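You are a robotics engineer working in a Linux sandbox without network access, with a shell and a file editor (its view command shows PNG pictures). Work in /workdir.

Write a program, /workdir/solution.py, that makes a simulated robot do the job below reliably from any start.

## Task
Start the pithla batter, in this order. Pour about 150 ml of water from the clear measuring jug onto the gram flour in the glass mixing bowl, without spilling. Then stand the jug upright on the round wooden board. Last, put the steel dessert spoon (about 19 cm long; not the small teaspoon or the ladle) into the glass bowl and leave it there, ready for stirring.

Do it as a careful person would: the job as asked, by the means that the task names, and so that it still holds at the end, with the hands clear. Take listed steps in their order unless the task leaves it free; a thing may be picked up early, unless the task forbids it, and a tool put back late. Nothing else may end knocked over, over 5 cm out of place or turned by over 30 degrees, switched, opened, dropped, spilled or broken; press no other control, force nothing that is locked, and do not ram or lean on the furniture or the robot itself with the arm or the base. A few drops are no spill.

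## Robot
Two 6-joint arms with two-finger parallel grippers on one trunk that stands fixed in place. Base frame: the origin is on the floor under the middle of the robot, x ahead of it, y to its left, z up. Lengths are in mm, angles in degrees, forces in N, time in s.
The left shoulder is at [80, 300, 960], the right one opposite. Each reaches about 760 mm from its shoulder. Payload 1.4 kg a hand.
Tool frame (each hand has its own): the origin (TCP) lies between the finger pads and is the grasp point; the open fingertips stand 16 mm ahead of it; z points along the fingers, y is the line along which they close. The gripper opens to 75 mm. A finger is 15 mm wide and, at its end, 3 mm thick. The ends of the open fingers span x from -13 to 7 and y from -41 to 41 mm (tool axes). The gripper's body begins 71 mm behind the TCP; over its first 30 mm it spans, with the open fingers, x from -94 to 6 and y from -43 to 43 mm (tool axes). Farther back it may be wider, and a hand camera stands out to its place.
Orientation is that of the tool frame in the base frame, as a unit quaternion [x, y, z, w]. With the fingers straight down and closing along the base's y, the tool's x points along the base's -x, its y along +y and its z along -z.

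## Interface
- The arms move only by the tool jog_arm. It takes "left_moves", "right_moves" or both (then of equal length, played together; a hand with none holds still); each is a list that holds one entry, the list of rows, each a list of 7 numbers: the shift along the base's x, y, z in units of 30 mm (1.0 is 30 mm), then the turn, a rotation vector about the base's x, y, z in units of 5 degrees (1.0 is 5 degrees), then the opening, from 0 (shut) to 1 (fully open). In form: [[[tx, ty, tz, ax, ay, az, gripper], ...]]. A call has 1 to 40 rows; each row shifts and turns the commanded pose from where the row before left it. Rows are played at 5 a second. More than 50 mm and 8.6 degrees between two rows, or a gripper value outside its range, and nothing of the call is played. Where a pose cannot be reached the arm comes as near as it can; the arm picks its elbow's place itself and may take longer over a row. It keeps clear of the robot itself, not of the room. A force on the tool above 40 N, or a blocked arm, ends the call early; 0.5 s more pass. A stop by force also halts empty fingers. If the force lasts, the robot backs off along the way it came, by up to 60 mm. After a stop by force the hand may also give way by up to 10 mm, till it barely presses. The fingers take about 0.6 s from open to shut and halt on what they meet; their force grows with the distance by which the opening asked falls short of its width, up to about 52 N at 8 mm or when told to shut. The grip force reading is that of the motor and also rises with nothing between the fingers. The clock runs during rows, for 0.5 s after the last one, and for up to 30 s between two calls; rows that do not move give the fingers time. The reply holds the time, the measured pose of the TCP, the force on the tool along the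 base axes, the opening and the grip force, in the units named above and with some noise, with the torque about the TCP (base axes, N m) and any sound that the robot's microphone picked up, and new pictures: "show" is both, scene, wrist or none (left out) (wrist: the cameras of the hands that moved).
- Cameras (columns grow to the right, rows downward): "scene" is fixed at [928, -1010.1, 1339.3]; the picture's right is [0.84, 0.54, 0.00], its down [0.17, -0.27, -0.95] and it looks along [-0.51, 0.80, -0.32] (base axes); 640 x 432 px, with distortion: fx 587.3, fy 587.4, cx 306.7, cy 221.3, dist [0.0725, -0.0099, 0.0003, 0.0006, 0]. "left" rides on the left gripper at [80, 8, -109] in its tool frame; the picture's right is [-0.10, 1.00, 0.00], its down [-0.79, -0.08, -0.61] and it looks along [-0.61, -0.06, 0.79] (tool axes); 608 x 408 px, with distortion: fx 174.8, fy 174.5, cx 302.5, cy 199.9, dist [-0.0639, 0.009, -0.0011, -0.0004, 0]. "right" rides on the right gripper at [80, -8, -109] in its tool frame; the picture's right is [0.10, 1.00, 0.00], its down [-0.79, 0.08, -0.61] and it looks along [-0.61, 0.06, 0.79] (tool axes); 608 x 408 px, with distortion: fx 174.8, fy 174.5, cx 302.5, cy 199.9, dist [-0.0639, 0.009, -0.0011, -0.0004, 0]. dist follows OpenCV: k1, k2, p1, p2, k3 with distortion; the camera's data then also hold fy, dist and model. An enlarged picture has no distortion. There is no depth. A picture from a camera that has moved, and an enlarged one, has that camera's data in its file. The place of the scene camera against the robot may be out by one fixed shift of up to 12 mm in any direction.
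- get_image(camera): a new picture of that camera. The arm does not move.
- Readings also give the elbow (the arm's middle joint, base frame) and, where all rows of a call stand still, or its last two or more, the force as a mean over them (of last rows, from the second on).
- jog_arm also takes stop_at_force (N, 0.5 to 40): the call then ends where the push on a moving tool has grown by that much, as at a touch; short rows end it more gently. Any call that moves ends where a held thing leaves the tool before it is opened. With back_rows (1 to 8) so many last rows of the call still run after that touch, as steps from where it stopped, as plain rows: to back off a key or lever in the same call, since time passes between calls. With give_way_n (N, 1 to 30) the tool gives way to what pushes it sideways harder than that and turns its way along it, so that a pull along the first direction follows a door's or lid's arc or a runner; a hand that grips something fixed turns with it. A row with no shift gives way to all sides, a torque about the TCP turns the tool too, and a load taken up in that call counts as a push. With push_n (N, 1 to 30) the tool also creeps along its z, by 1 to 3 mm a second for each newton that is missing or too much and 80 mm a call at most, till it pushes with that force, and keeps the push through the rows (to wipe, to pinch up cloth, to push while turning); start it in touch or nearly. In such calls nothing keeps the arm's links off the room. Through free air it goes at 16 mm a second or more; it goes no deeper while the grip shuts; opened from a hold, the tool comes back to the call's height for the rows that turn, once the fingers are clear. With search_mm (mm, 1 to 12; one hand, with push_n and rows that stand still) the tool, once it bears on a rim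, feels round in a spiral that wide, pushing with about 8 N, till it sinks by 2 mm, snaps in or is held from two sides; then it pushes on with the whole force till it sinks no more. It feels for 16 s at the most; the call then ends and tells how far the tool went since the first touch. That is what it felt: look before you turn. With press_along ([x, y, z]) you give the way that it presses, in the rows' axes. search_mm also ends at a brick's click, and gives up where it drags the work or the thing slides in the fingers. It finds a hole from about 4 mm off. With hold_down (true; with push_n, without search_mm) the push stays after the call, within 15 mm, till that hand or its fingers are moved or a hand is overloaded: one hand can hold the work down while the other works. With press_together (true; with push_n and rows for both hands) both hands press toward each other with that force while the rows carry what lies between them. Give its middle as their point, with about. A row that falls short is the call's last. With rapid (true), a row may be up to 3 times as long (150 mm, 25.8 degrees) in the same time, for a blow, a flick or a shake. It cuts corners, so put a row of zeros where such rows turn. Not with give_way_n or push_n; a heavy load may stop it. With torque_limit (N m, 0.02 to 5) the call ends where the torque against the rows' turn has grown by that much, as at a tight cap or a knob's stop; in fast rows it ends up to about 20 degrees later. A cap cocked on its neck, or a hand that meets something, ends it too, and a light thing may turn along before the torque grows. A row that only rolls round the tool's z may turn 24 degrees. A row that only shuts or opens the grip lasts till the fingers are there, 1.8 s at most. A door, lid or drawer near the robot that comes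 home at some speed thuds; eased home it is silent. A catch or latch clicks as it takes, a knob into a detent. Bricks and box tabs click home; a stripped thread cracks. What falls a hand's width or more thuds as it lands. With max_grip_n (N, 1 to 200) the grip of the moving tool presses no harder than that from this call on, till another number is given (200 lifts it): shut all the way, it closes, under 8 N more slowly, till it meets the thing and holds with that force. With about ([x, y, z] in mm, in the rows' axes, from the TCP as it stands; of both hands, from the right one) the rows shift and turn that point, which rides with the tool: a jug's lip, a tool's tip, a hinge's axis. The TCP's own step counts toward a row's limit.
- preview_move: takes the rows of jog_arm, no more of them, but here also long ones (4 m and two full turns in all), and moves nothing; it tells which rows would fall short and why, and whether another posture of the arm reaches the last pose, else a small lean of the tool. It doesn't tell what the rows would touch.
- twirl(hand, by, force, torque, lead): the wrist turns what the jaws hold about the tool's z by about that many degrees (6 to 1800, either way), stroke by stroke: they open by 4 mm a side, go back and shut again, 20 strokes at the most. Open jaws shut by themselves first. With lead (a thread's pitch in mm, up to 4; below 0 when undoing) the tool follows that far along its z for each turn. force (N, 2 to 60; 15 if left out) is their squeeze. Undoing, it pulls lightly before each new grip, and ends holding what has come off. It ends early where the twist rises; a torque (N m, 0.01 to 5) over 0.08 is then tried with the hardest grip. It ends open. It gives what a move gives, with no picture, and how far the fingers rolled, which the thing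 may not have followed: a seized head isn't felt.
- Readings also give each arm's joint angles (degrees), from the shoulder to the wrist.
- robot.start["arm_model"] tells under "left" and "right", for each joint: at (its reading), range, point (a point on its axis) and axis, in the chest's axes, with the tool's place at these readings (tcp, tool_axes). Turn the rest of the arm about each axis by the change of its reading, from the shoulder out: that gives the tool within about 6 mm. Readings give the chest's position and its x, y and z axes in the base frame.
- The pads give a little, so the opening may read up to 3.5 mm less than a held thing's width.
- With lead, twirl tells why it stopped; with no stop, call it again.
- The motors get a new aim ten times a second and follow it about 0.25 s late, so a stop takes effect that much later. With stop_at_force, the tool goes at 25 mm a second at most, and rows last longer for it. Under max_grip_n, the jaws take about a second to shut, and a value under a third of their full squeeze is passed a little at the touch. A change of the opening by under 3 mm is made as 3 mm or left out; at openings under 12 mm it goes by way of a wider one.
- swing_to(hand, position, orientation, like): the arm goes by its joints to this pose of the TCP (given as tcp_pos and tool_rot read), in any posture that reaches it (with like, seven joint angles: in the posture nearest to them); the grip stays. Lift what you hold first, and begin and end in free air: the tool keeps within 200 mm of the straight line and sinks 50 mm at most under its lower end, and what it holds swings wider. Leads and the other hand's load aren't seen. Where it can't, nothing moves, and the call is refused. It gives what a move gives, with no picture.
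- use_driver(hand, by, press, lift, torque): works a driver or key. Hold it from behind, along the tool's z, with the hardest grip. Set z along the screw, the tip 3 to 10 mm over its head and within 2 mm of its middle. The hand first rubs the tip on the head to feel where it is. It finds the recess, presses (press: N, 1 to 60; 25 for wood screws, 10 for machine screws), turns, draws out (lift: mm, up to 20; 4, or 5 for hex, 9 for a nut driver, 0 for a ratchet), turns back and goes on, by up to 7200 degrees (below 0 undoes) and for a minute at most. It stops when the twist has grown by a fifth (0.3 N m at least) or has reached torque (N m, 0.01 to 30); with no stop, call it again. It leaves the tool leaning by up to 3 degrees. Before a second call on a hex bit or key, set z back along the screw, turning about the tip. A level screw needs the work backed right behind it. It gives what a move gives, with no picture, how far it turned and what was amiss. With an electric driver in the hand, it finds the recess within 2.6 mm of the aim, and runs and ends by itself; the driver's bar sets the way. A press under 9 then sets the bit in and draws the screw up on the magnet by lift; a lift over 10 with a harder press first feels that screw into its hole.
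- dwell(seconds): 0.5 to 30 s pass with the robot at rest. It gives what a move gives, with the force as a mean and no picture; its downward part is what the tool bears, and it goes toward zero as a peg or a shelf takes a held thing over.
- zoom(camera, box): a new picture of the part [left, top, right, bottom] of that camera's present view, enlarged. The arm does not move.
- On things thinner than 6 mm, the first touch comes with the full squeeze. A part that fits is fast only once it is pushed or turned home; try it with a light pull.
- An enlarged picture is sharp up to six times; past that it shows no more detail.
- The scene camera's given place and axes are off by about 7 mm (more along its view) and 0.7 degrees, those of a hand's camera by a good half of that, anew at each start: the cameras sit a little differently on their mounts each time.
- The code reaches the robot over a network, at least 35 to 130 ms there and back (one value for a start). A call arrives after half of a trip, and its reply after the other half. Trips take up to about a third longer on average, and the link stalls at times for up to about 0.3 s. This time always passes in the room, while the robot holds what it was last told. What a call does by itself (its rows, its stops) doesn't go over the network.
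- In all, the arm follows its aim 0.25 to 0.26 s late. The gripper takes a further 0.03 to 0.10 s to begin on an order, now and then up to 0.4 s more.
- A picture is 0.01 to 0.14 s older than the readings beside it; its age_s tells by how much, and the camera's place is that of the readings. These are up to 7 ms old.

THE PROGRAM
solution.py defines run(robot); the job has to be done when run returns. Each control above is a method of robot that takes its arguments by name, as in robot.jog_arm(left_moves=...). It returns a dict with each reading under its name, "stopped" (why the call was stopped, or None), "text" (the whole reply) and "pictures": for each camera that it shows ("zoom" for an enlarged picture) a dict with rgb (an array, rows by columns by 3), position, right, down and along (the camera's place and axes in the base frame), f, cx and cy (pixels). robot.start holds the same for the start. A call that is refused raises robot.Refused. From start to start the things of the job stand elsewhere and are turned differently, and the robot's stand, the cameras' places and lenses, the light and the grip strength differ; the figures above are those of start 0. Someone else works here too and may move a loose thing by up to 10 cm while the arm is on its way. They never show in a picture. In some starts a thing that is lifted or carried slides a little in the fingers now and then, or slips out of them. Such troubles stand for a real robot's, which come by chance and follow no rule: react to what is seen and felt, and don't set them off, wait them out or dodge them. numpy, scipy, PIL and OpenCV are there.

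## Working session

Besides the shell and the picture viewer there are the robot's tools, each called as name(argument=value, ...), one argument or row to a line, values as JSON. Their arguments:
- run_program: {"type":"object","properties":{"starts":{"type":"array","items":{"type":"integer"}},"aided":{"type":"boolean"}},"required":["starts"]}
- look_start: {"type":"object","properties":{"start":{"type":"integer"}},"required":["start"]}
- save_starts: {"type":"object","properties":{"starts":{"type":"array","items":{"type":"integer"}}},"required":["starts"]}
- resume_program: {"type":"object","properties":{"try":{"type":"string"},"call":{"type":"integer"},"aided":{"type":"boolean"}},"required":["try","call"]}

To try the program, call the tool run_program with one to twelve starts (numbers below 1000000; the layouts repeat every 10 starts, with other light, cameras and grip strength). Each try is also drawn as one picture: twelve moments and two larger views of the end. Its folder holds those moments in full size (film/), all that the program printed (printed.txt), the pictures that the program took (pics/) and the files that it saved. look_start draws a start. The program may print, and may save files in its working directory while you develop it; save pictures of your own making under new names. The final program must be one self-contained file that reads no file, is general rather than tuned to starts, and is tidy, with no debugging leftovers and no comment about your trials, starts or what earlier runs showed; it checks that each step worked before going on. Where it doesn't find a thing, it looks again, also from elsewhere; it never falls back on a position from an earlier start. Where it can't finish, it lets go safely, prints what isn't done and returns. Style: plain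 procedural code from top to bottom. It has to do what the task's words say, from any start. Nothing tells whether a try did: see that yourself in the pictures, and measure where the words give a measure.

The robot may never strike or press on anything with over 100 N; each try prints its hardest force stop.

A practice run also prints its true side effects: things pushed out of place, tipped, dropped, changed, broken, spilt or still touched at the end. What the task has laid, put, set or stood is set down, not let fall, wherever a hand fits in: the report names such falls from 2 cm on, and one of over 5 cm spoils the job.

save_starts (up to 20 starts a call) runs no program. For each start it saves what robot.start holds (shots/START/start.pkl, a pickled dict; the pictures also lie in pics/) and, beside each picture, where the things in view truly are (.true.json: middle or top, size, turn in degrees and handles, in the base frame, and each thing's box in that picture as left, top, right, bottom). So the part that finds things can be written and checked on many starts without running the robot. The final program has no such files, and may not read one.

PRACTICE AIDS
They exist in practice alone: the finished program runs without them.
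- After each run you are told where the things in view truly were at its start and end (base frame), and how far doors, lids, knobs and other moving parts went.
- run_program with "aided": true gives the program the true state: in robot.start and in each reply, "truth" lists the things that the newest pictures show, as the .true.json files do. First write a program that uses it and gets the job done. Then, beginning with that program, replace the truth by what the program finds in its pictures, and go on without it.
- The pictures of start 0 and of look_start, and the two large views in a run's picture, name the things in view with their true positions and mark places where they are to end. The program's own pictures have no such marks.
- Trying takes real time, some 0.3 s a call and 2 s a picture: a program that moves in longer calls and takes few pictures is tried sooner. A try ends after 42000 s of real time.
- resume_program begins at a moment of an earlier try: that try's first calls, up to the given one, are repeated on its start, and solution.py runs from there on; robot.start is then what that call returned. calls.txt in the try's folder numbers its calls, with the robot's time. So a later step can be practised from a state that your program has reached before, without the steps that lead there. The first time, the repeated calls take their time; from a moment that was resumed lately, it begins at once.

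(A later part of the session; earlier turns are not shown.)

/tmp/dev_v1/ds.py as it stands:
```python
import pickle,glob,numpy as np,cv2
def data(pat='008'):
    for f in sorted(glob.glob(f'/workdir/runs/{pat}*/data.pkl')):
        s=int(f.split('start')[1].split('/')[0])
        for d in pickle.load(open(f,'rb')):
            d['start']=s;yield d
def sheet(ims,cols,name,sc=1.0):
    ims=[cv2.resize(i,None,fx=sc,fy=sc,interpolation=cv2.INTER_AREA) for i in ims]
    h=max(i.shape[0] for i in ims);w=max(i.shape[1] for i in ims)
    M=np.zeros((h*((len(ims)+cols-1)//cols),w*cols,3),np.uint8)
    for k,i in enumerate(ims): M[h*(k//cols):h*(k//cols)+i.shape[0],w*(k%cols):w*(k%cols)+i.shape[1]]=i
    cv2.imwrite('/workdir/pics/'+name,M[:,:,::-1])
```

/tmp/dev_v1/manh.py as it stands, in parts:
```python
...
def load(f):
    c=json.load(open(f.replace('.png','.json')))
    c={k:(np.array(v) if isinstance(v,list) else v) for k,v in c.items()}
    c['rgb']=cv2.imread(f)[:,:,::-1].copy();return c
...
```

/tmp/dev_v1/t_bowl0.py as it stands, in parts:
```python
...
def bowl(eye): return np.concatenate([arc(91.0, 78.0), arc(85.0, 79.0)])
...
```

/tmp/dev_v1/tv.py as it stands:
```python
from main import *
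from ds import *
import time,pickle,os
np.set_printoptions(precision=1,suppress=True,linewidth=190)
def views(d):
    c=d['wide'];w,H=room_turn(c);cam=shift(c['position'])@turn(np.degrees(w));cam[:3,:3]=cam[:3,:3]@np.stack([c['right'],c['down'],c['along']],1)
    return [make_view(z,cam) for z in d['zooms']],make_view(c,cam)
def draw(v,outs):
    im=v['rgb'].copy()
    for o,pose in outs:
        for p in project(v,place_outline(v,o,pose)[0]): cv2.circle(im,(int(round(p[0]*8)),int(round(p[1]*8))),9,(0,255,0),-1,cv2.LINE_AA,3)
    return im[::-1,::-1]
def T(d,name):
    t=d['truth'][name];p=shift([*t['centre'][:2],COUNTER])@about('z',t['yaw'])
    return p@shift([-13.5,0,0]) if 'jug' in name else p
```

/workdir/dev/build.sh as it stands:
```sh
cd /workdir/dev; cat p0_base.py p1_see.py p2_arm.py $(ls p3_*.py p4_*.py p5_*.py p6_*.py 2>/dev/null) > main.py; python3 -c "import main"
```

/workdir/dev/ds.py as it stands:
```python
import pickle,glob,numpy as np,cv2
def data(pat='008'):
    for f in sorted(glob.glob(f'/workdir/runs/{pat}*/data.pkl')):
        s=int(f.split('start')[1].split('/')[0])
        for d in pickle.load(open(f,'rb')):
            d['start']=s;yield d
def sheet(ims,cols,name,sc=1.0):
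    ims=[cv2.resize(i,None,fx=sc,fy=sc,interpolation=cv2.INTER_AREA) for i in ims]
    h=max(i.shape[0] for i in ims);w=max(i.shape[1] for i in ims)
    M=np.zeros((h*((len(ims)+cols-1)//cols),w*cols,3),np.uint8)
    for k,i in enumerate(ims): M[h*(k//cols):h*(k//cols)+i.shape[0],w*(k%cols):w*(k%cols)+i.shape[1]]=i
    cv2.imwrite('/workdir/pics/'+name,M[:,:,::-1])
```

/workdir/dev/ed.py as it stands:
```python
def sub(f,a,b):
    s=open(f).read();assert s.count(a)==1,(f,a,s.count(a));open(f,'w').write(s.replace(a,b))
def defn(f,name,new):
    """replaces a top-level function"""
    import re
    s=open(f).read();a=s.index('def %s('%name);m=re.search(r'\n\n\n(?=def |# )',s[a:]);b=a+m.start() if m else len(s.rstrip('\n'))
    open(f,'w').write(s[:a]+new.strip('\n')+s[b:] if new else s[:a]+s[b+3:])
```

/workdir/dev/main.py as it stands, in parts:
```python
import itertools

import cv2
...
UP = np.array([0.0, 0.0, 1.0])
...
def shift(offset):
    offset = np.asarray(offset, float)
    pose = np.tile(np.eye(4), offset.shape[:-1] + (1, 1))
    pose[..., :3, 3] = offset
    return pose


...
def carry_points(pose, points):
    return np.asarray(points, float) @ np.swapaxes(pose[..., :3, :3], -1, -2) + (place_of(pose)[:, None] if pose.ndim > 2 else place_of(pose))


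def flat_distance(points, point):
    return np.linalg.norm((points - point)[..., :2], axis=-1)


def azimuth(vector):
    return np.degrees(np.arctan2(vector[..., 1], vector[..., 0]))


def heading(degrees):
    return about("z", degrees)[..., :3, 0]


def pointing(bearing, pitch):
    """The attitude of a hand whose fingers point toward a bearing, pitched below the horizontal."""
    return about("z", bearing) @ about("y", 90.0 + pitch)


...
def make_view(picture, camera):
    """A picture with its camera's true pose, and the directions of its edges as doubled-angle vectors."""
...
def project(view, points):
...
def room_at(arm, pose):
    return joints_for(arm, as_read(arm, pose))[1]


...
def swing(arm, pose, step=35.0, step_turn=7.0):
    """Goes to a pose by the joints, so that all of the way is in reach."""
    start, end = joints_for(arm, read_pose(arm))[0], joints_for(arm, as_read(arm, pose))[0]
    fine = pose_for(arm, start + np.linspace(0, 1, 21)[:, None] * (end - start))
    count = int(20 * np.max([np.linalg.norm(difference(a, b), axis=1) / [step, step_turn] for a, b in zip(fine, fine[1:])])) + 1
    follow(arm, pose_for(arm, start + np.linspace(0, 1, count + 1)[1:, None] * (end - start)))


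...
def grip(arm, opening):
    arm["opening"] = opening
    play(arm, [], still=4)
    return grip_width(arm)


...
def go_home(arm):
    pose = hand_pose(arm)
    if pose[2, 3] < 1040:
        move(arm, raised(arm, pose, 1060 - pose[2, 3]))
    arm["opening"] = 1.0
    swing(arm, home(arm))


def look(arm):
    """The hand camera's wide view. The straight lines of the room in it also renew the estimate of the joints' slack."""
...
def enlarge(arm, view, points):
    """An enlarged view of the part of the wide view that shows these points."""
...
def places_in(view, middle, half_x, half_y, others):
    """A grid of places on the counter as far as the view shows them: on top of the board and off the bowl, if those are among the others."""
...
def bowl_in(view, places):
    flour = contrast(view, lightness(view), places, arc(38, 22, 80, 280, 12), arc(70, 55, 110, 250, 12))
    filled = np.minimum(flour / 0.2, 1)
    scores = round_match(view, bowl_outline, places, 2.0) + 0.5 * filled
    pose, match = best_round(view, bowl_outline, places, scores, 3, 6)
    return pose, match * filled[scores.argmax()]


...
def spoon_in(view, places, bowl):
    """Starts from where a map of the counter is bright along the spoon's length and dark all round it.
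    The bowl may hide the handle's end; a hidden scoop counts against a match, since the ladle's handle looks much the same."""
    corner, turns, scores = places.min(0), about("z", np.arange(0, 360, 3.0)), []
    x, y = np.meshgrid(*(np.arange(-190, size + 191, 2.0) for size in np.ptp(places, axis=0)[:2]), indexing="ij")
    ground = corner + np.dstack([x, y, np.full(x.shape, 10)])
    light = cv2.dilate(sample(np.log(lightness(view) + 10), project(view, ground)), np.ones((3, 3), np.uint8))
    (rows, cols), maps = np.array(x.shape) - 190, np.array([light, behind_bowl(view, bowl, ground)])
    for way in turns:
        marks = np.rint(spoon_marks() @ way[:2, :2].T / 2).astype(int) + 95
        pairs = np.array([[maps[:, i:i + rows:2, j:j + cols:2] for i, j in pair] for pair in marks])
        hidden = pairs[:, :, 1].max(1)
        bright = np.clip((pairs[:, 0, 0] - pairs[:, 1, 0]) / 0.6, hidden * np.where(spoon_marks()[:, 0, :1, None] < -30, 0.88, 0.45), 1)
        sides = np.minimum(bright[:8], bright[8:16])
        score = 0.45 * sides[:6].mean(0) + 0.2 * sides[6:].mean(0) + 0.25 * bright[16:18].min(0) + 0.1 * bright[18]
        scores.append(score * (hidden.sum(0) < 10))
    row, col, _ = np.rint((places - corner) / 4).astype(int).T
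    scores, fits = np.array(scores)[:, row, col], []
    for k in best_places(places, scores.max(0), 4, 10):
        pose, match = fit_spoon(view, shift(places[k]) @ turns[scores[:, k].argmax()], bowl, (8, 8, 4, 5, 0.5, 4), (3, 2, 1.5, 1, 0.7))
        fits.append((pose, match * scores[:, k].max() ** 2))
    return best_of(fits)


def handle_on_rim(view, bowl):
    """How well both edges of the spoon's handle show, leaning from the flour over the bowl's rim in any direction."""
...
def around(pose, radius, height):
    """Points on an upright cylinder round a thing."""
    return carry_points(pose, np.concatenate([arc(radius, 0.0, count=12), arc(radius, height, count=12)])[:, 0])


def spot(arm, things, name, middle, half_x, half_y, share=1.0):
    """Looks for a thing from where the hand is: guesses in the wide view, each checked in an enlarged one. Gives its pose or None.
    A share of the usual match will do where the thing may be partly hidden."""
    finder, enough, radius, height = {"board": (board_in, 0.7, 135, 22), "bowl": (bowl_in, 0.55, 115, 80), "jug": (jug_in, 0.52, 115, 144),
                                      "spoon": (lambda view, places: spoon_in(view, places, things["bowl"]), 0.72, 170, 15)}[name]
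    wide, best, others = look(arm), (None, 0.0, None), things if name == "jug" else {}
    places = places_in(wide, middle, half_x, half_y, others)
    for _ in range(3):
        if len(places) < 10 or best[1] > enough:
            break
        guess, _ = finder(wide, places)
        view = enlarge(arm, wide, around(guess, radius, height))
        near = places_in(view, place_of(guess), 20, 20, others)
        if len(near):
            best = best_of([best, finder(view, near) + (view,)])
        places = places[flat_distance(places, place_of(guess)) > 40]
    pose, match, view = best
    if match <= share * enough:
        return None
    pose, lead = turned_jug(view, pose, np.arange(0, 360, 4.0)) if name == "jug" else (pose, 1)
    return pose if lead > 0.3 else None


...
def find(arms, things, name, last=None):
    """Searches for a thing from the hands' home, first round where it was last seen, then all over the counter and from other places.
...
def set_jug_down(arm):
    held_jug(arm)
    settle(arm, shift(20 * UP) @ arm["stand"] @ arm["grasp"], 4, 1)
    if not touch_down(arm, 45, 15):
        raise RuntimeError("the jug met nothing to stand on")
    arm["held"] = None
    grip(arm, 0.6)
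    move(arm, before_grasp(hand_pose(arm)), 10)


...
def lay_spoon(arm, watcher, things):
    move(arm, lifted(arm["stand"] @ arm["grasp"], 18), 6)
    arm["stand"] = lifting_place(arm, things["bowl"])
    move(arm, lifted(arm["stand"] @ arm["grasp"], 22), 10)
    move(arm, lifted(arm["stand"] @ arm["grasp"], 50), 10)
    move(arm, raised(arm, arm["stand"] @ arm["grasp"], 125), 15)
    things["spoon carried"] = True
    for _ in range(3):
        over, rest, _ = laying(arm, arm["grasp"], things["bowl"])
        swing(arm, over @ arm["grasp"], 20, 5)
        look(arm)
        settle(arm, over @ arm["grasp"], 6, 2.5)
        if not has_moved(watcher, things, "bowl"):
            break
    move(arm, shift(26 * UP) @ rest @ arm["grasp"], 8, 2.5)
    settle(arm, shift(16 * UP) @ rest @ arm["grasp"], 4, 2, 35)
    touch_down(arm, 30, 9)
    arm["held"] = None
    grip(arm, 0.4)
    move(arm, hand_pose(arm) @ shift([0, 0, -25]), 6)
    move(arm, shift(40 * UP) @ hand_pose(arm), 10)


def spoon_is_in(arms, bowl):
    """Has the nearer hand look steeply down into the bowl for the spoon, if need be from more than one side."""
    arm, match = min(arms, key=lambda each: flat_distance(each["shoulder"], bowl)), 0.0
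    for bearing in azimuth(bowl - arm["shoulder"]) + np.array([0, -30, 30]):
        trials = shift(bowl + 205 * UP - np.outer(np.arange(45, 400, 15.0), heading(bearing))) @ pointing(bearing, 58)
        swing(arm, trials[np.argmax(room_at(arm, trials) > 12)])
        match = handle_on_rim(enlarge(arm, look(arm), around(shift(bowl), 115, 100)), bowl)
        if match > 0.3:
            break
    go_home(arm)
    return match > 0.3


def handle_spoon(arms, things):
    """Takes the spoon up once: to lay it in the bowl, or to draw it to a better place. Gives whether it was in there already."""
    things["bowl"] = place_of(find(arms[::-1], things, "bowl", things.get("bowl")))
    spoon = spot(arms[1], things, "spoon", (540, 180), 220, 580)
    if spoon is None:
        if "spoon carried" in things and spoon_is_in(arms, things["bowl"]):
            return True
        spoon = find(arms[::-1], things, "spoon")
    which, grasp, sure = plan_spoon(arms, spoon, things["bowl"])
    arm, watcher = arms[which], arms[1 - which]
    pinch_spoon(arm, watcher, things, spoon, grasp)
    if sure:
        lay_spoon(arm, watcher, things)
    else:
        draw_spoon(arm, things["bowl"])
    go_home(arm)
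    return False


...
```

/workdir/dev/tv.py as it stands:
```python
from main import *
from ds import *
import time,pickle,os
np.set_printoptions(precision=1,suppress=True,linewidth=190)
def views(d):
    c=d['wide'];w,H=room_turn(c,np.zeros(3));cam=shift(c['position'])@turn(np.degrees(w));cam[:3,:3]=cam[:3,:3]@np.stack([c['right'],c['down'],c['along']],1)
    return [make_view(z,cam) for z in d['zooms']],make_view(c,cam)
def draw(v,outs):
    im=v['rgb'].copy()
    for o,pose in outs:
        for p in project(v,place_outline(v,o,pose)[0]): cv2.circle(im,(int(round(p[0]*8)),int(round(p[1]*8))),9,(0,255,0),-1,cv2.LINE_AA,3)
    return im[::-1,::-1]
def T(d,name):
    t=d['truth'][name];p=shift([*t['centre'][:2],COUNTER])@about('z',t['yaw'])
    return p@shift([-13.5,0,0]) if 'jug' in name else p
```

```bash
cd /workdir/dev; python - <<'E'
from ed import *
sub('p3_find.py','''        fits.append((pose, match * scores[:, k].max() ** 2))
''','''        far_back = carry_points(pose, [-63, 0, 0])[0] > bowl[0] + 130
        fits.append((pose, match * scores[:, k].max() ** 2 - 0.12 * far_back))
''')
sub('p3_find.py','''    The bowl may hide the handle's end; a hidden scoop counts against a match, since the ladle's handle looks much the same."""''','''    The bowl may hide the handle's end. Since ladle and teaspoon look much the same, a hidden scoop counts against a match,
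    and so does a place far back, where things are seen at a flat angle."""''')
sub('p3_find.py','things["bowl"]), 0.72, 170, 15)','things["bowl"]), 0.7, 170, 15)')
defn('p5_spoon.py','spoon_is_in','''def spoon_is_in(arms, bowl, enough):
    """Has the nearer hand look steeply down into the bowl for the spoon, if need be from more than one side."""
    arm, match = min(arms, key=lambda each: flat_distance(each["shoulder"], bowl)), 0.0
    for bearing in azimuth(bowl - arm["shoulder"]) + np.array([0, -30, 30]):
        trials = shift(bowl + 205 * UP - np.outer(np.arange(45, 400, 15.0), heading(bearing))) @ pointing(bearing, 58)
        swing(arm, trials[np.argmax(room_at(arm, trials) > 12)])
        match = handle_on_rim(enlarge(arm, look(arm), around(shift(bowl), 115, 100)), bowl)
        if match > enough:
            break
    go_home(arm)
    return match > enough
''')
s=open('p5_spoon.py').read()
a=s.index('    spoon = spot(arms[1]');b=s.index('    which, grasp, sure = plan_spoon')
open('p5_spoon.py','w').write(s[:a]+'''    if "spoon" in things and spoon_is_in(arms, things["bowl"], 0.27 if things["spoon"] == "laid" else 0.4):
        return True
    spoon = find(arms[::-1], things, "spoon")
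'''+s[b:])
sub('p5_spoon.py','things["spoon carried"] = True','things["spoon"] = "carried"')
sub('p5_spoon.py','''    arm["held"] = None
    grip(arm, 0.4)
''','''    arm["held"], things["spoon"] = None, "laid"
    grip(arm, 0.4)
''')
sub('p0_base.py','import itertools\n','''"""Starts the pithla batter: pours 150 ml from the jug into the bowl, stands the jug on the board and lays the spoon in the bowl.

The things are found by fitting their outlines to the hand cameras' pictures. The water is poured by tilt and checked on the jug's
scale. Each step is checked by sight or by touch, and taken up anew if it did not work."""
import itertools
''')
E
sh build.sh; python -m pyflakes main.py 2>/dev/null; python -c "import main"; cp main.py ../solution.py
```

```text
(no output)
```

run_program(
  starts=[50,51,52,53,54,55,56,68,59],
)

```text
start 50: the program ran to its end; ended at 318 s after 285 calls; force stops 0; side effects: none; picture: runs/025_start50/film.png
truly, at the start (base frame, mm): measuring jug middle [533.0, -189.0, 922.0], turned 88.0 degrees; glass mixing bowl middle [466.0, 46.0, 890.0], turned 10.0 degrees; round rolling board middle [512.0, -496.0, 861.0], turned 132.0 degrees; spoon middle [522.0, 350.0, 859.0], turned 158.0 degrees; teaspoon middle [728.0, 208.0, 857.0], turned 88.0 degrees; spice box lid middle [745.0, 403.0, 857.0], turned -90.0 degrees; big burner knob middle [656.0, -440.0, 906.0], turned to 0.0 degrees (shut 0.0, open 170.0); kitchen scale tare button middle [682.0, 594.0, 869.0], slid to -0.0 (shut 0.0, open 2.0); chopped onion bowl middle [800.0, 193.0, 868.0], turned -90.0 degrees; pot cupboard drawer middle [670.0, -140.0, 726.0], slid to 0.0 (shut 0.0, open 575.0); top brown cabinet drawer middle [671.0,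 600.0, 728.0], slid to 0.0 (shut 0.0, open 575.0); chopped green chilli bowl middle [795.0, 98.0, 868.0], turned -90.0 degrees
truly, at the end (base frame, mm): measuring jug middle [489.0, -495.0, 944.0], turned -132.0 degrees; glass mixing bowl middle [464.0, 53.0, 890.0], turned 11.0 degrees; round rolling board middle [512.0, -496.0, 861.0], turned 132.0 degrees; spoon middle [461.0, 20.0, 907.0], turned 88.0 degrees
truly, parts that move: big burner knob turns from 0 (shut) to 170 (open) degrees: 0 at the start, 0 to 0 on the way, 0 at the end; kitchen scale tare button slides from 0 (shut) to 2 (open) mm: -0 at the start, -0 to -0 on the way, -0 at the end; pot cupboard drawer slides from 0 (shut) to 575 (open) mm: 0 at the start, 0 to 0 on the way, 0 at the end; top brown cabinet drawer slides from 0 (shut) to 575 (open) mm: 0 at the start, 0 to 0 on the way, 0 at the end; second brown cabinet drawer slides from 0 (shut) to 575 (open) mm: 0 at the start, 0 to 0 on the way, 0 at the end
Mishap: the jug slid down in the fingers.
Done: 158 ml are poured, the jug stands on the board and the spoon is in the bowl.

start 51: the program ran to its end; ended at 252 s after 236 calls; force stops 0; side effects: none; picture: runs/025_start51/film.png
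truly, at the start (base frame, mm): measuring jug middle [582.0, -15.0, 922.0], turned -77.0 degrees; glass mixing bowl middle [570.0, 201.0, 890.0], turned -8.0 degrees; round rolling board middle [602.0, -325.0, 861.0], turned -130.0 degrees; spoon middle [586.0, 401.0, 859.0], turned -46.0 degrees; teaspoon middle [775.0, 315.0, 857.0], turned 88.0 degrees; big burner knob middle [756.0, -440.0, 906.0], turned to 0.0 degrees (shut 0.0, open 170.0); pot cupboard drawer middle [770.0, -140.0, 726.0], slid to 0.0 (shut 0.0, open 575.0); ladle middle [747.0, 100.0, 894.0], turned -86.0 degrees
truly, at the end (base frame, mm): measuring jug middle [591.0, -334.0, 944.0], turned -157.0 degrees; glass mixing bowl middle [570.0, 201.0, 890.0], turned -8.0 degrees; round rolling board middle [602.0, -325.0, 861.0], turned -130.0 degrees; spoon middle [566.0, 235.0, 907.0], turned -95.0 degrees
truly, parts that move: big burner knob turns from 0 (shut) to 170 (open) degrees: 0 at the start, 0 to 0 on the way, 0 at the end; pot cupboard drawer slides from 0 (shut) to 575 (open) mm: 0 at the start, 0 to 0 on the way, 0 at the end; kitchen scale tare button slides from 0 (shut) to 2 (open) mm: -0 at the start, -0 to -0 on the way, -0 at the end; top brown cabinet drawer slides from 0 (shut) to 575 (open) mm: 0 at the start, 0 to 0 on the way, 0 at the end; second brown cabinet drawer slides from 0 (shut) to 575 (open) mm: 0 at the start, 0 to 0 on the way, 0 at the end
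Done: 143 ml are poured, the jug stands on the board and the spoon is in the bowl.

start 52: the program ran to its end; ended at 266 s after 256 calls; force stops 0; side effects: none; picture: runs/025_start52/film.png
truly, at the start (base frame, mm): measuring jug middle [488.0, -65.0, 922.0], turned 32.0 degrees; glass mixing bowl middle [494.0, 151.0, 890.0], turned 94.0 degrees; round rolling board middle [522.0, -372.0, 861.0], turned 122.0 degrees; spoon middle [494.0, 457.0, 859.0], turned -129.0 degrees; big burner knob middle [656.0, -440.0, 906.0], turned to 0.0 degrees (shut 0.0, open 170.0); pot cupboard drawer middle [670.0, -140.0, 726.0], slid to 0.0 (shut 0.0, open 575.0); teaspoon middle [685.0, 315.0, 857.0], turned 88.0 degrees; ladle middle [657.0, 100.0, 894.0], turned -86.0 degrees; spice box lid middle [702.0, 510.0, 857.0], turned -90.0 degrees
truly, at the end (base frame, mm): measuring jug middle [517.0, -390.0, 944.0], turned -109.0 degrees; glass mixing bowl middle [490.0, 155.0, 890.0], turned 93.0 degrees; round rolling board middle [522.0, -372.0, 861.0], turned 122.0 degrees; spoon middle [486.0, 119.0, 907.0], turned 95.0 degrees
truly, parts that move: big burner knob turns from 0 (shut) to 170 (open) degrees: 0 at the start, 0 to 0 on the way, 0 at the end; pot cupboard drawer slides from 0 (shut) to 575 (open) mm: 0 at the start, 0 to 0 on the way, 0 at the end; small burner knob turns from 0 (shut) to 170 (open) degrees: 0 at the start, 0 to 0 on the way, 0 at the end; kitchen scale tare button slides from 0 (shut) to 2 (open) mm: -0 at the start, -0 to -0 on the way, -0 at the end; top brown cabinet drawer slides from 0 (shut) to 575 (open) mm: 0 at the start, 0 to 0 on the way, 0 at the end; second brown cabinet drawer slides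 from 0 (shut) to 575 (open) mm: 0 at the start, 0 to 0 on the way, 0 at the end
Done: 159 ml are poured, the jug stands on the board and the spoon is in the bowl.

start 53: the program ran to its end; ended at 395 s after 368 calls; force stops 0; side effects: none; picture: runs/025_start53/film.png
truly, at the start (base frame, mm): measuring jug middle [458.0, 25.0, 922.0], turned 14.0 degrees; glass mixing bowl middle [481.0, 271.0, 890.0], turned 1.0 degrees; round rolling board middle [484.0, -246.0, 861.0], turned 82.0 degrees; spoon middle [476.0, 510.0, 859.0], turned 130.0 degrees; big burner knob middle [656.0, -390.0, 906.0], turned to 0.0 degrees (shut 0.0, open 170.0); teaspoon middle [677.0, 365.0, 857.0], turned 88.0 degrees; ladle middle [649.0, 150.0, 894.0], turned -86.0 degrees; chopped green chilli bowl middle [744.0, 255.0, 868.0], turned -90.0 degrees; chopped onion bowl middle [749.0, 350.0, 868.0], turned -90.0 degrees; pot cupboard drawer middle [670.0, -90.0, 726.0], slid to 0.0 (shut 0.0, open 575.0)
truly, at the end (base frame, mm): measuring jug middle [474.0, -237.0, 944.0], turned 143.0 degrees; glass mixing bowl middle [481.0, 271.0, 890.0], turned 1.0 degrees; round rolling board middle [484.0, -246.0, 861.0], turned 82.0 degrees; spoon middle [517.0, 271.0, 907.0], turned 179.0 degrees; big burner knob middle [656.0, -390.0, 906.0], turned to 0.0 degrees (shut 0.0, open 170.0)
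truly, parts that move: big burner knob turns from 0 (shut) to 170 (open) degrees: 0 at the start, 0 to 0 on the way, 0 at the end; pot cupboard drawer slides from 0 (shut) to 575 (open) mm: 0 at the start, 0 to 0 on the way, 0 at the end; kitchen scale tare button slides from 0 (shut) to 2 (open) mm: -0 at the start, -0 to -0 on the way, -0 at the end; top brown cabinet drawer slides from 0 (shut) to 575 (open) mm: 0 at the start, 0 to 0 on the way, 0 at the end; second brown cabinet drawer slides from 0 (shut) to 575 (open) mm: 0 at the start, 0 to 0 on the way, 0 at the end
Mishap: the spoon was not where it was expected.
Done: 153 ml are poured, the jug stands on the board and the spoon is in the bowl.

start 54: the program ran to its end; ended at 295 s after 270 calls; force stops 0; side effects: none; picture: runs/025_start54/film.png
truly, at the start (base frame, mm): measuring jug middle [436.0, -158.0, 922.0], turned -175.0 degrees; glass mixing bowl middle [455.0, 92.0, 890.0], turned 152.0 degrees; round rolling board middle [461.0, -502.0, 861.0], turned -175.0 degrees; spoon middle [407.0, 274.0, 859.0], turned -1.0 degrees; big burner knob middle [606.0, -440.0, 906.0], turned to 0.0 degrees (shut 0.0, open 170.0); spice box lid middle [695.0, 380.0, 857.0], turned -90.0 degrees; pot cupboard drawer middle [620.0, -140.0, 726.0], slid to 0.0 (shut 0.0, open 575.0); ladle middle [650.0, -30.0, 894.0], turned -86.0 degrees; kitchen scale tare button middle [632.0, 571.0, 869.0], slid to -0.0 (shut 0.0, open 2.0); top brown cabinet drawer middle [621.0, 600.0, 728.0], slid to 0.0 (shut 0.0, open 575.0); chopped green chilli bowl middle [745.0, 75.0, 868.0], turned -90.0 degrees; big burner pan support middle [795.0, -440.0, 964.0], turned -90.0 degrees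; steel kadai pan middle [795.0, -440.0, 1036.0], turned -65.0 degrees
truly, at the end (base frame, mm): measuring jug middle [444.0, -506.0, 944.0], turned -132.0 degrees; glass mixing bowl middle [455.0, 92.0, 890.0], turned 152.0 degrees; round rolling board middle [461.0, -502.0, 861.0], turned -175.0 degrees; spoon middle [461.0, 128.0, 908.0], turned -91.0 degrees; big burner knob middle [606.0, -440.0, 906.0], turned to 0.0 degrees (shut 0.0, open 170.0)
truly, parts that move: big burner knob turns from 0 (shut) to 170 (open) degrees: 0 at the start, 0 to 0 on the way, 0 at the end; pot cupboard drawer slides from 0 (shut) to 575 (open) mm: 0 at the start, 0 to 0 on the way, 0 at the end; kitchen scale tare button slides from 0 (shut) to 2 (open) mm: -0 at the start, -0 to -0 on the way, -0 at the end; top brown cabinet drawer slides from 0 (shut) to 575 (open) mm: 0 at the start, 0 to 0 on the way, 0 at the end; small burner knob turns from 0 (shut) to 170 (open) degrees: 0 at the start, 0 to 0 on the way, 0 at the end
Mishap: the jug slipped out of the fingers.
Done: 157 ml are poured, the jug stands on the board and the spoon is in the bowl.

start 55: the program ran to its end; ended at 324 s after 296 calls; force stops 0; side effects: none; picture: runs/025_start55/film.png
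truly, at the start (base frame, mm): measuring jug middle [485.0, 5.0, 922.0], turned -15.0 degrees; glass mixing bowl middle [453.0, 234.0, 890.0], turned 97.0 degrees; round rolling board middle [503.0, -381.0, 861.0], turned -49.0 degrees; spoon middle [479.0, 517.0, 859.0], turned 81.0 degrees; big burner knob middle [606.0, -440.0, 906.0], turned to 0.0 degrees (shut 0.0, open 170.0); pot cupboard drawer middle [620.0, -140.0, 726.0], slid to 0.0 (shut 0.0, open 575.0); ladle middle [650.0, 138.0, 894.0], turned -86.0 degrees; teaspoon middle [678.0, 353.0, 857.0], turned 88.0 degrees
truly, at the end (base frame, mm): measuring jug middle [506.0, -374.0, 944.0], turned 129.0 degrees; glass mixing bowl middle [453.0, 234.0, 890.0], turned 97.0 degrees; round rolling board middle [503.0, -381.0, 861.0], turned -49.0 degrees; spoon middle [422.0, 226.0, 908.0], turned 4.0 degrees; big burner knob middle [606.0, -440.0, 906.0], turned to 0.0 degrees (shut 0.0, open 170.0)
truly, parts that move: big burner knob turns from 0 (shut) to 170 (open) degrees: 0 at the start, 0 to 0 on the way, 0 at the end; pot cupboard drawer slides from 0 (shut) to 575 (open) mm: 0 at the start, 0 to 0 on the way, 0 at the end; small burner knob turns from 0 (shut) to 170 (open) degrees: 0 at the start, 0 to 0 on the way, 0 at the end; kitchen scale tare button slides from 0 (shut) to 2 (open) mm: -0 at the start, -0 to -0 on the way, -0 at the end; top brown cabinet drawer slides from 0 (shut) to 575 (open) mm: 0 at the start, 0 to 0 on the way, 0 at the end; second brown cabinet drawer slides from 0 (shut) to 575 (open) mm: 0 at the start, 0 to 0 on the way, 0 at the end
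Done: 142 ml are poured, the jug stands on the board and the spoon is in the bowl.

start 56: the program ran to its end; ended at 295 s after 274 calls; force stops 0; side effects: none; picture: runs/025_start56/film.png
truly, at the start (base frame, mm): measuring jug middle [601.0, -129.0, 922.0], turned -158.0 degrees; glass mixing bowl middle [570.0, 99.0, 890.0], turned -21.0 degrees; round rolling board middle [599.0, -405.0, 861.0], turned 146.0 degrees; spoon middle [606.0, 358.0, 859.0], turned -26.0 degrees; big burner knob middle [756.0, -340.0, 906.0], turned to 0.0 degrees (shut 0.0, open 170.0); teaspoon middle [828.0, 234.0, 857.0], turned 88.0 degrees
truly, at the end (base frame, mm): measuring jug middle [596.0, -416.0, 944.0], turned -108.0 degrees; glass mixing bowl middle [570.0, 99.0, 890.0], turned -21.0 degrees; round rolling board middle [599.0, -405.0, 861.0], turned 146.0 degrees; spoon middle [546.0, 75.0, 907.0], turned 46.0 degrees
truly, parts that move: big burner knob turns from 0 (shut) to 170 (open) degrees: 0 at the start, 0 to 0 on the way, 0 at the end; pot cupboard drawer slides from 0 (shut) to 575 (open) mm: 0 at the start, 0 to 0 on the way, 0 at the end; small burner knob turns from 0 (shut) to 170 (open) degrees: 0 at the start, 0 to 0 on the way, 0 at the end; kitchen scale tare button slides from 0 (shut) to 2 (open) mm: -0 at the start, -0 to -0 on the way, -0 at the end; top brown cabinet drawer slides from 0 (shut) to 575 (open) mm: 0 at the start, 0 to 0 on the way, 0 at the end
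Mishap: the jug slipped out of the fingers.
Done: 158 ml are poured, the jug stands on the board and the spoon is in the bowl.

start 68: the program ran to its end; ended at 197 s after 182 calls; force stops 0; side effects: none; picture: runs/025_start68/film.png
truly, at the start (base frame, mm): measuring jug middle [524.0, -254.0, 922.0], turned -8.0 degrees; glass mixing bowl middle [493.0, -66.0, 890.0], turned 4.0 degrees; round rolling board middle [550.0, -539.0, 861.0], turned -22.0 degrees; spoon middle [490.0, 102.0, 859.0], turned 24.0 degrees; kitchen scale tare button middle [682.0, 477.0, 869.0], slid to -0.0 (shut 0.0, open 2.0); spice box lid middle [745.0, 286.0, 857.0], turned -90.0 degrees; teaspoon middle [728.0, 91.0, 857.0], turned 88.0 degrees; big burner knob middle [656.0, -490.0, 906.0], turned to 0.0 degrees (shut 0.0, open 170.0); top brown cabinet drawer middle [671.0, 550.0, 728.0], slid to 0.0 (shut 0.0, open 575.0); pot cupboard drawer middle [670.0, -190.0, 726.0], slid to 0.0 (shut 0.0, open 575.0); ladle middle [700.0, -124.0, 894.0], turned -86.0 degrees; kitchen scale middle [765.0, 536.0, 859.0], turned -87.0 degrees
truly, at the end (base frame, mm): measuring jug middle [559.0, -558.0, 944.0], turned -121.0 degrees; glass mixing bowl middle [493.0, -66.0, 890.0], turned 4.0 degrees; round rolling board middle [550.0, -539.0, 861.0], turned -22.0 degrees; spoon middle [458.0, -75.0, 904.0], turned 24.0 degrees
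truly, parts that move: kitchen scale tare button slides from 0 (shut) to 2 (open) mm: -0 at the start, -0 to -0 on the way, -0 at the end; big burner knob turns from 0 (shut) to 170 (open) degrees: 0 at the start, 0 to 0 on the way, 0 at the end; top brown cabinet drawer slides from 0 (shut) to 575 (open) mm: 0 at the start, 0 to 0 on the way, 0 at the end; pot cupboard drawer slides from 0 (shut) to 575 (open) mm: 0 at the start, 0 to 0 on the way, 0 at the end; small burner knob turns from 0 (shut) to 170 (open) degrees: 0 at the start, 0 to 0 on the way, 0 at the end
Done: 154 ml are poured, the jug stands on the board and the spoon is in the bowl.

start 59: the program ran to its end; ended at 253 s after 243 calls; force stops 0; side effects: none; picture: runs/025_start59/film.png
truly, at the start (base frame, mm): measuring jug middle [444.0, -58.0, 922.0], turned 88.0 degrees; glass mixing bowl middle [456.0, 169.0, 890.0], turned -6.0 degrees; round rolling board middle [518.0, -317.0, 861.0], turned 119.0 degrees; spoon middle [447.0, 447.0, 859.0], turned -60.0 degrees; teaspoon middle [663.0, 315.0, 857.0], turned 88.0 degrees; big burner knob middle [656.0, -440.0, 906.0], turned to 0.0 degrees (shut 0.0, open 170.0); chopped onion bowl middle [735.0, 300.0, 868.0], turned -90.0 degrees; pot cupboard drawer middle [670.0, -140.0, 726.0], slid to 0.0 (shut 0.0, open 575.0); spice box lid middle [680.0, 510.0, 857.0], turned -90.0 degrees; ladle middle [635.0, 100.0, 894.0], turned -86.0 degrees; chopped green chilli bowl middle [730.0, 205.0, 868.0], turned -90.0 degrees
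truly, at the end (base frame, mm): measuring jug middle [526.0, -333.0, 944.0], turned -98.0 degrees; glass mixing bowl middle [456.0, 169.0, 890.0], turned -6.0 degrees; round rolling board middle [518.0, -317.0, 861.0], turned 119.0 degrees; spoon middle [446.0, 205.0, 908.0], turned -74.0 degrees
truly, parts that move: big burner knob turns from 0 (shut) to 170 (open) degrees: 0 at the start, 0 to 0 on the way, 0 at the end; pot cupboard drawer slides from 0 (shut) to 575 (open) mm: 0 at the start, 0 to 0 on the way, 0 at the end; kitchen scale tare button slides from 0 (shut) to 2 (open) mm: -0 at the start, -0 to -0 on the way, -0 at the end; top brown cabinet drawer slides from 0 (shut) to 575 (open) mm: 0 at the start, 0 to 0 on the way, 0 at the end; second brown cabinet drawer slides from 0 (shut) to 575 (open) mm: 0 at the start, 0 to 0 on the way, 0 at the end
Done: 161 ml are poured, the jug stands on the board and the spoon is in the bowl.
```

```bash
cd /workdir; cp dev/main.py dev/main_025.py
ls runs/025_start50 runs/025_start50/film; ls runs/025_start50/pics | wc -l; cat runs/025_start5{0,4,6}/printed.txt; sed -n 1,5p runs/025_start50/calls.txt; ls runs/025_start50/pics | head -8; cat runs/025_start50/pics/$(ls runs/025_start50/pics | grep json | sed -n 5p) | head -c 700
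```

```text
runs/025_start50:
calls.txt
film
film.png
pics
printed.txt
solution.py

runs/025_start50/film:
00_0s.png
01_22s.png
02_40s.png
03_61s.png
04_80s.png
05_102s.png
06_121s.png
07_154s.png
08_184s.png
09_229s.png
10_269s.png
11_318s.png
228
Mishap: the jug slid down in the fingers.
Done: 158 ml are poured, the jug stands on the board and the spoon is in the bowl.
Mishap: the jug slipped out of the fingers.
Done: 157 ml are poured, the jug stands on the board and the spoon is in the bowl.
Mishap: the jug slipped out of the fingers.
Done: 158 ml are poured, the jug stands on the board and the spoon is in the bowl.
1 1.6 s jog_arm
2 3.8 s jog_arm
3 5.6 s jog_arm
4 7.3 s jog_arm
5 9.5 s jog_arm
000_left.json
000_left.png
000_right.json
000_right.png
000_scene.json
000_scene.png
009_right.json
009_right.png
{"position": [181.6, -312.6, 1186.4], "right": [-0.238, 0.9694, -0.0593], "down": [0.2296, 0.1155, 0.9664], "along": [0.9437, 0.2164, -0.2501], "f": 405.3, "cx": 308.8, "cy": 181.2, "age_s": 0.053}
```

View /workdir/runs/025_start50/film.png

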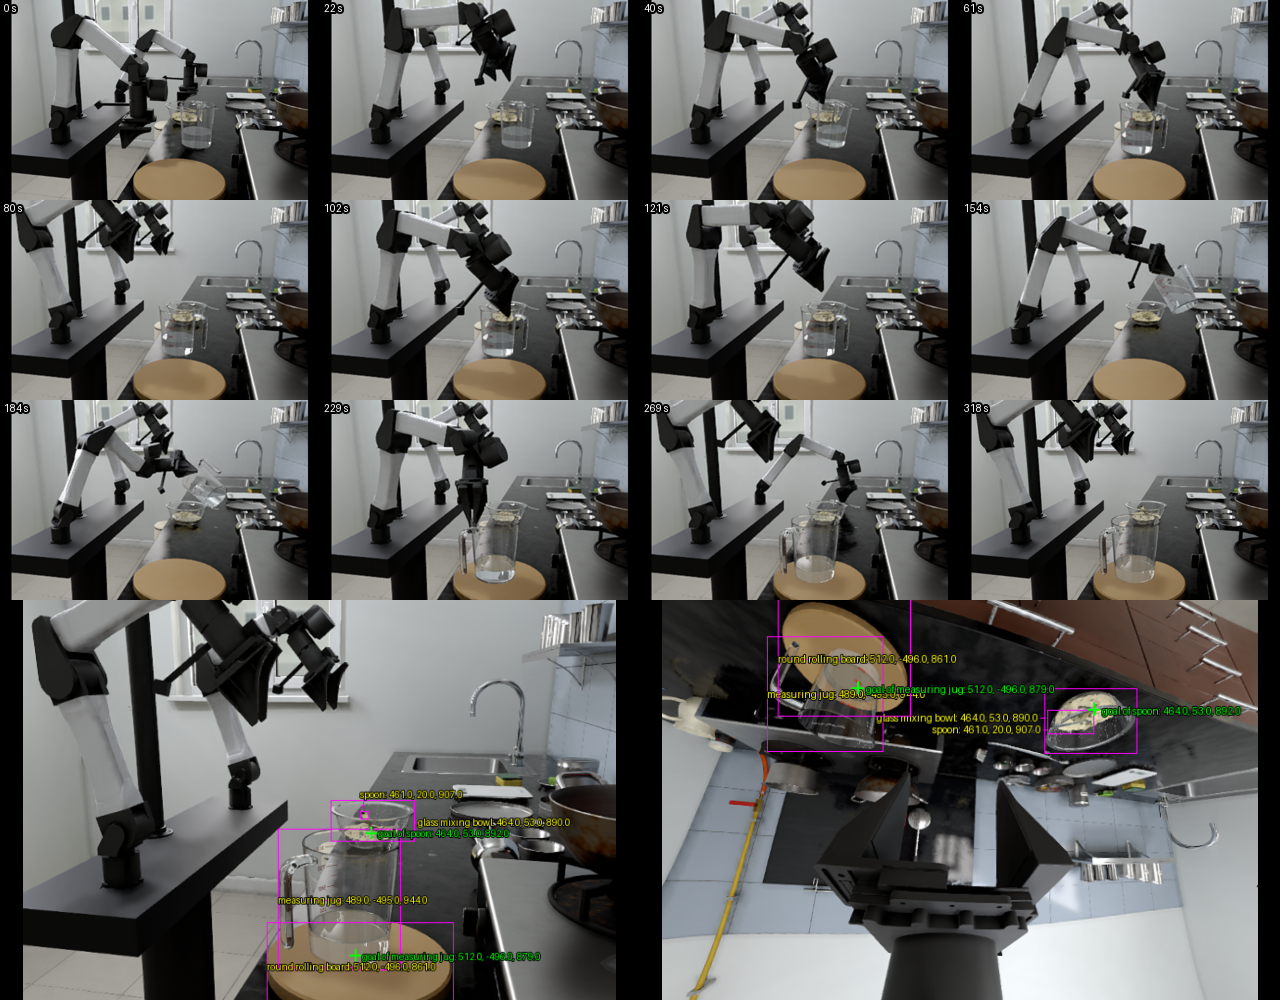

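```bash
cd /workdir/dev; cat > t_nudge.py <<'E'
from tv import *
from manh import load
import glob,sys,json
for run,b in (('025_start50',(466,46)),('025_start52',(494,151))):
    d='/workdir/runs/'+run;fs=[f for f in sorted(glob.glob(d+'/pics/*.png')) if '/000_' not in f]
    zt=[l.split()[:2] for l in open(d+'/calls.txt') if 'zoom' in l];k=0;b=np.array([*b,850.]);s=''
    for f in fs:
        if 'zoom' not in f: wide=f;continue
        t=zt[k];k+=1
        c=load(f);w=load(wide)
        if c['position'][2]<1150 or c['position'][0]>230: continue
        cam=shift(w['position']);cam[:3,:3]=np.stack([w['right'],w['down'],w['along']],1)
        v=make_view(c,cam);pl=places_in(v,b,60,60,{})
        px=project(v,b+30*UP)
        if len(pl)<300 or abs(px[0]-304)>120 or abs(px[1]-204)>90: continue
        p,m=bowl_in(v,pl)
        if m>0.5: s+=' %s/%ss %s(%.0f,%.0f)'%(t[0],t[1][:-2],'L' if 'left' in wide else 'R',*(p[:2,3]-b[:2]))
    print(run,s)
E
python t_nudge.py
```

```text
025_start50  14/17s L(7,8) 33/38s L(7,9) 47/55s L(6,9) 68/76s L(7,9) 72/79s R(21,-15) 107/114s L(7,9) 111/119s R(30,-10) 136/147s L(7,9) 148/162s L(6,11) 187/205s L(6,10) 197/220s L(6,10) 216/240s L(6,9) 220/244s L(7,9) 225/251s R(28,-10) 251/279s R(32,-8) 281/312s L(5,18)
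025_start52  14/16s L(-3,7) 33/36s L(-3,7) 47/52s L(-2,6) 71/73s L(-3,7) 75/77s R(-17,-9) 101/104s L(-1,7) 112/117s L(-2,7) 157/160s L(-2,7) 167/171s L(-2,7) 189/192s L(-2,8) 193/195s L(-2,7) 198/202s R(-22,-13) 225/232s R(-22,-12) 252/260s L(-4,11)
```

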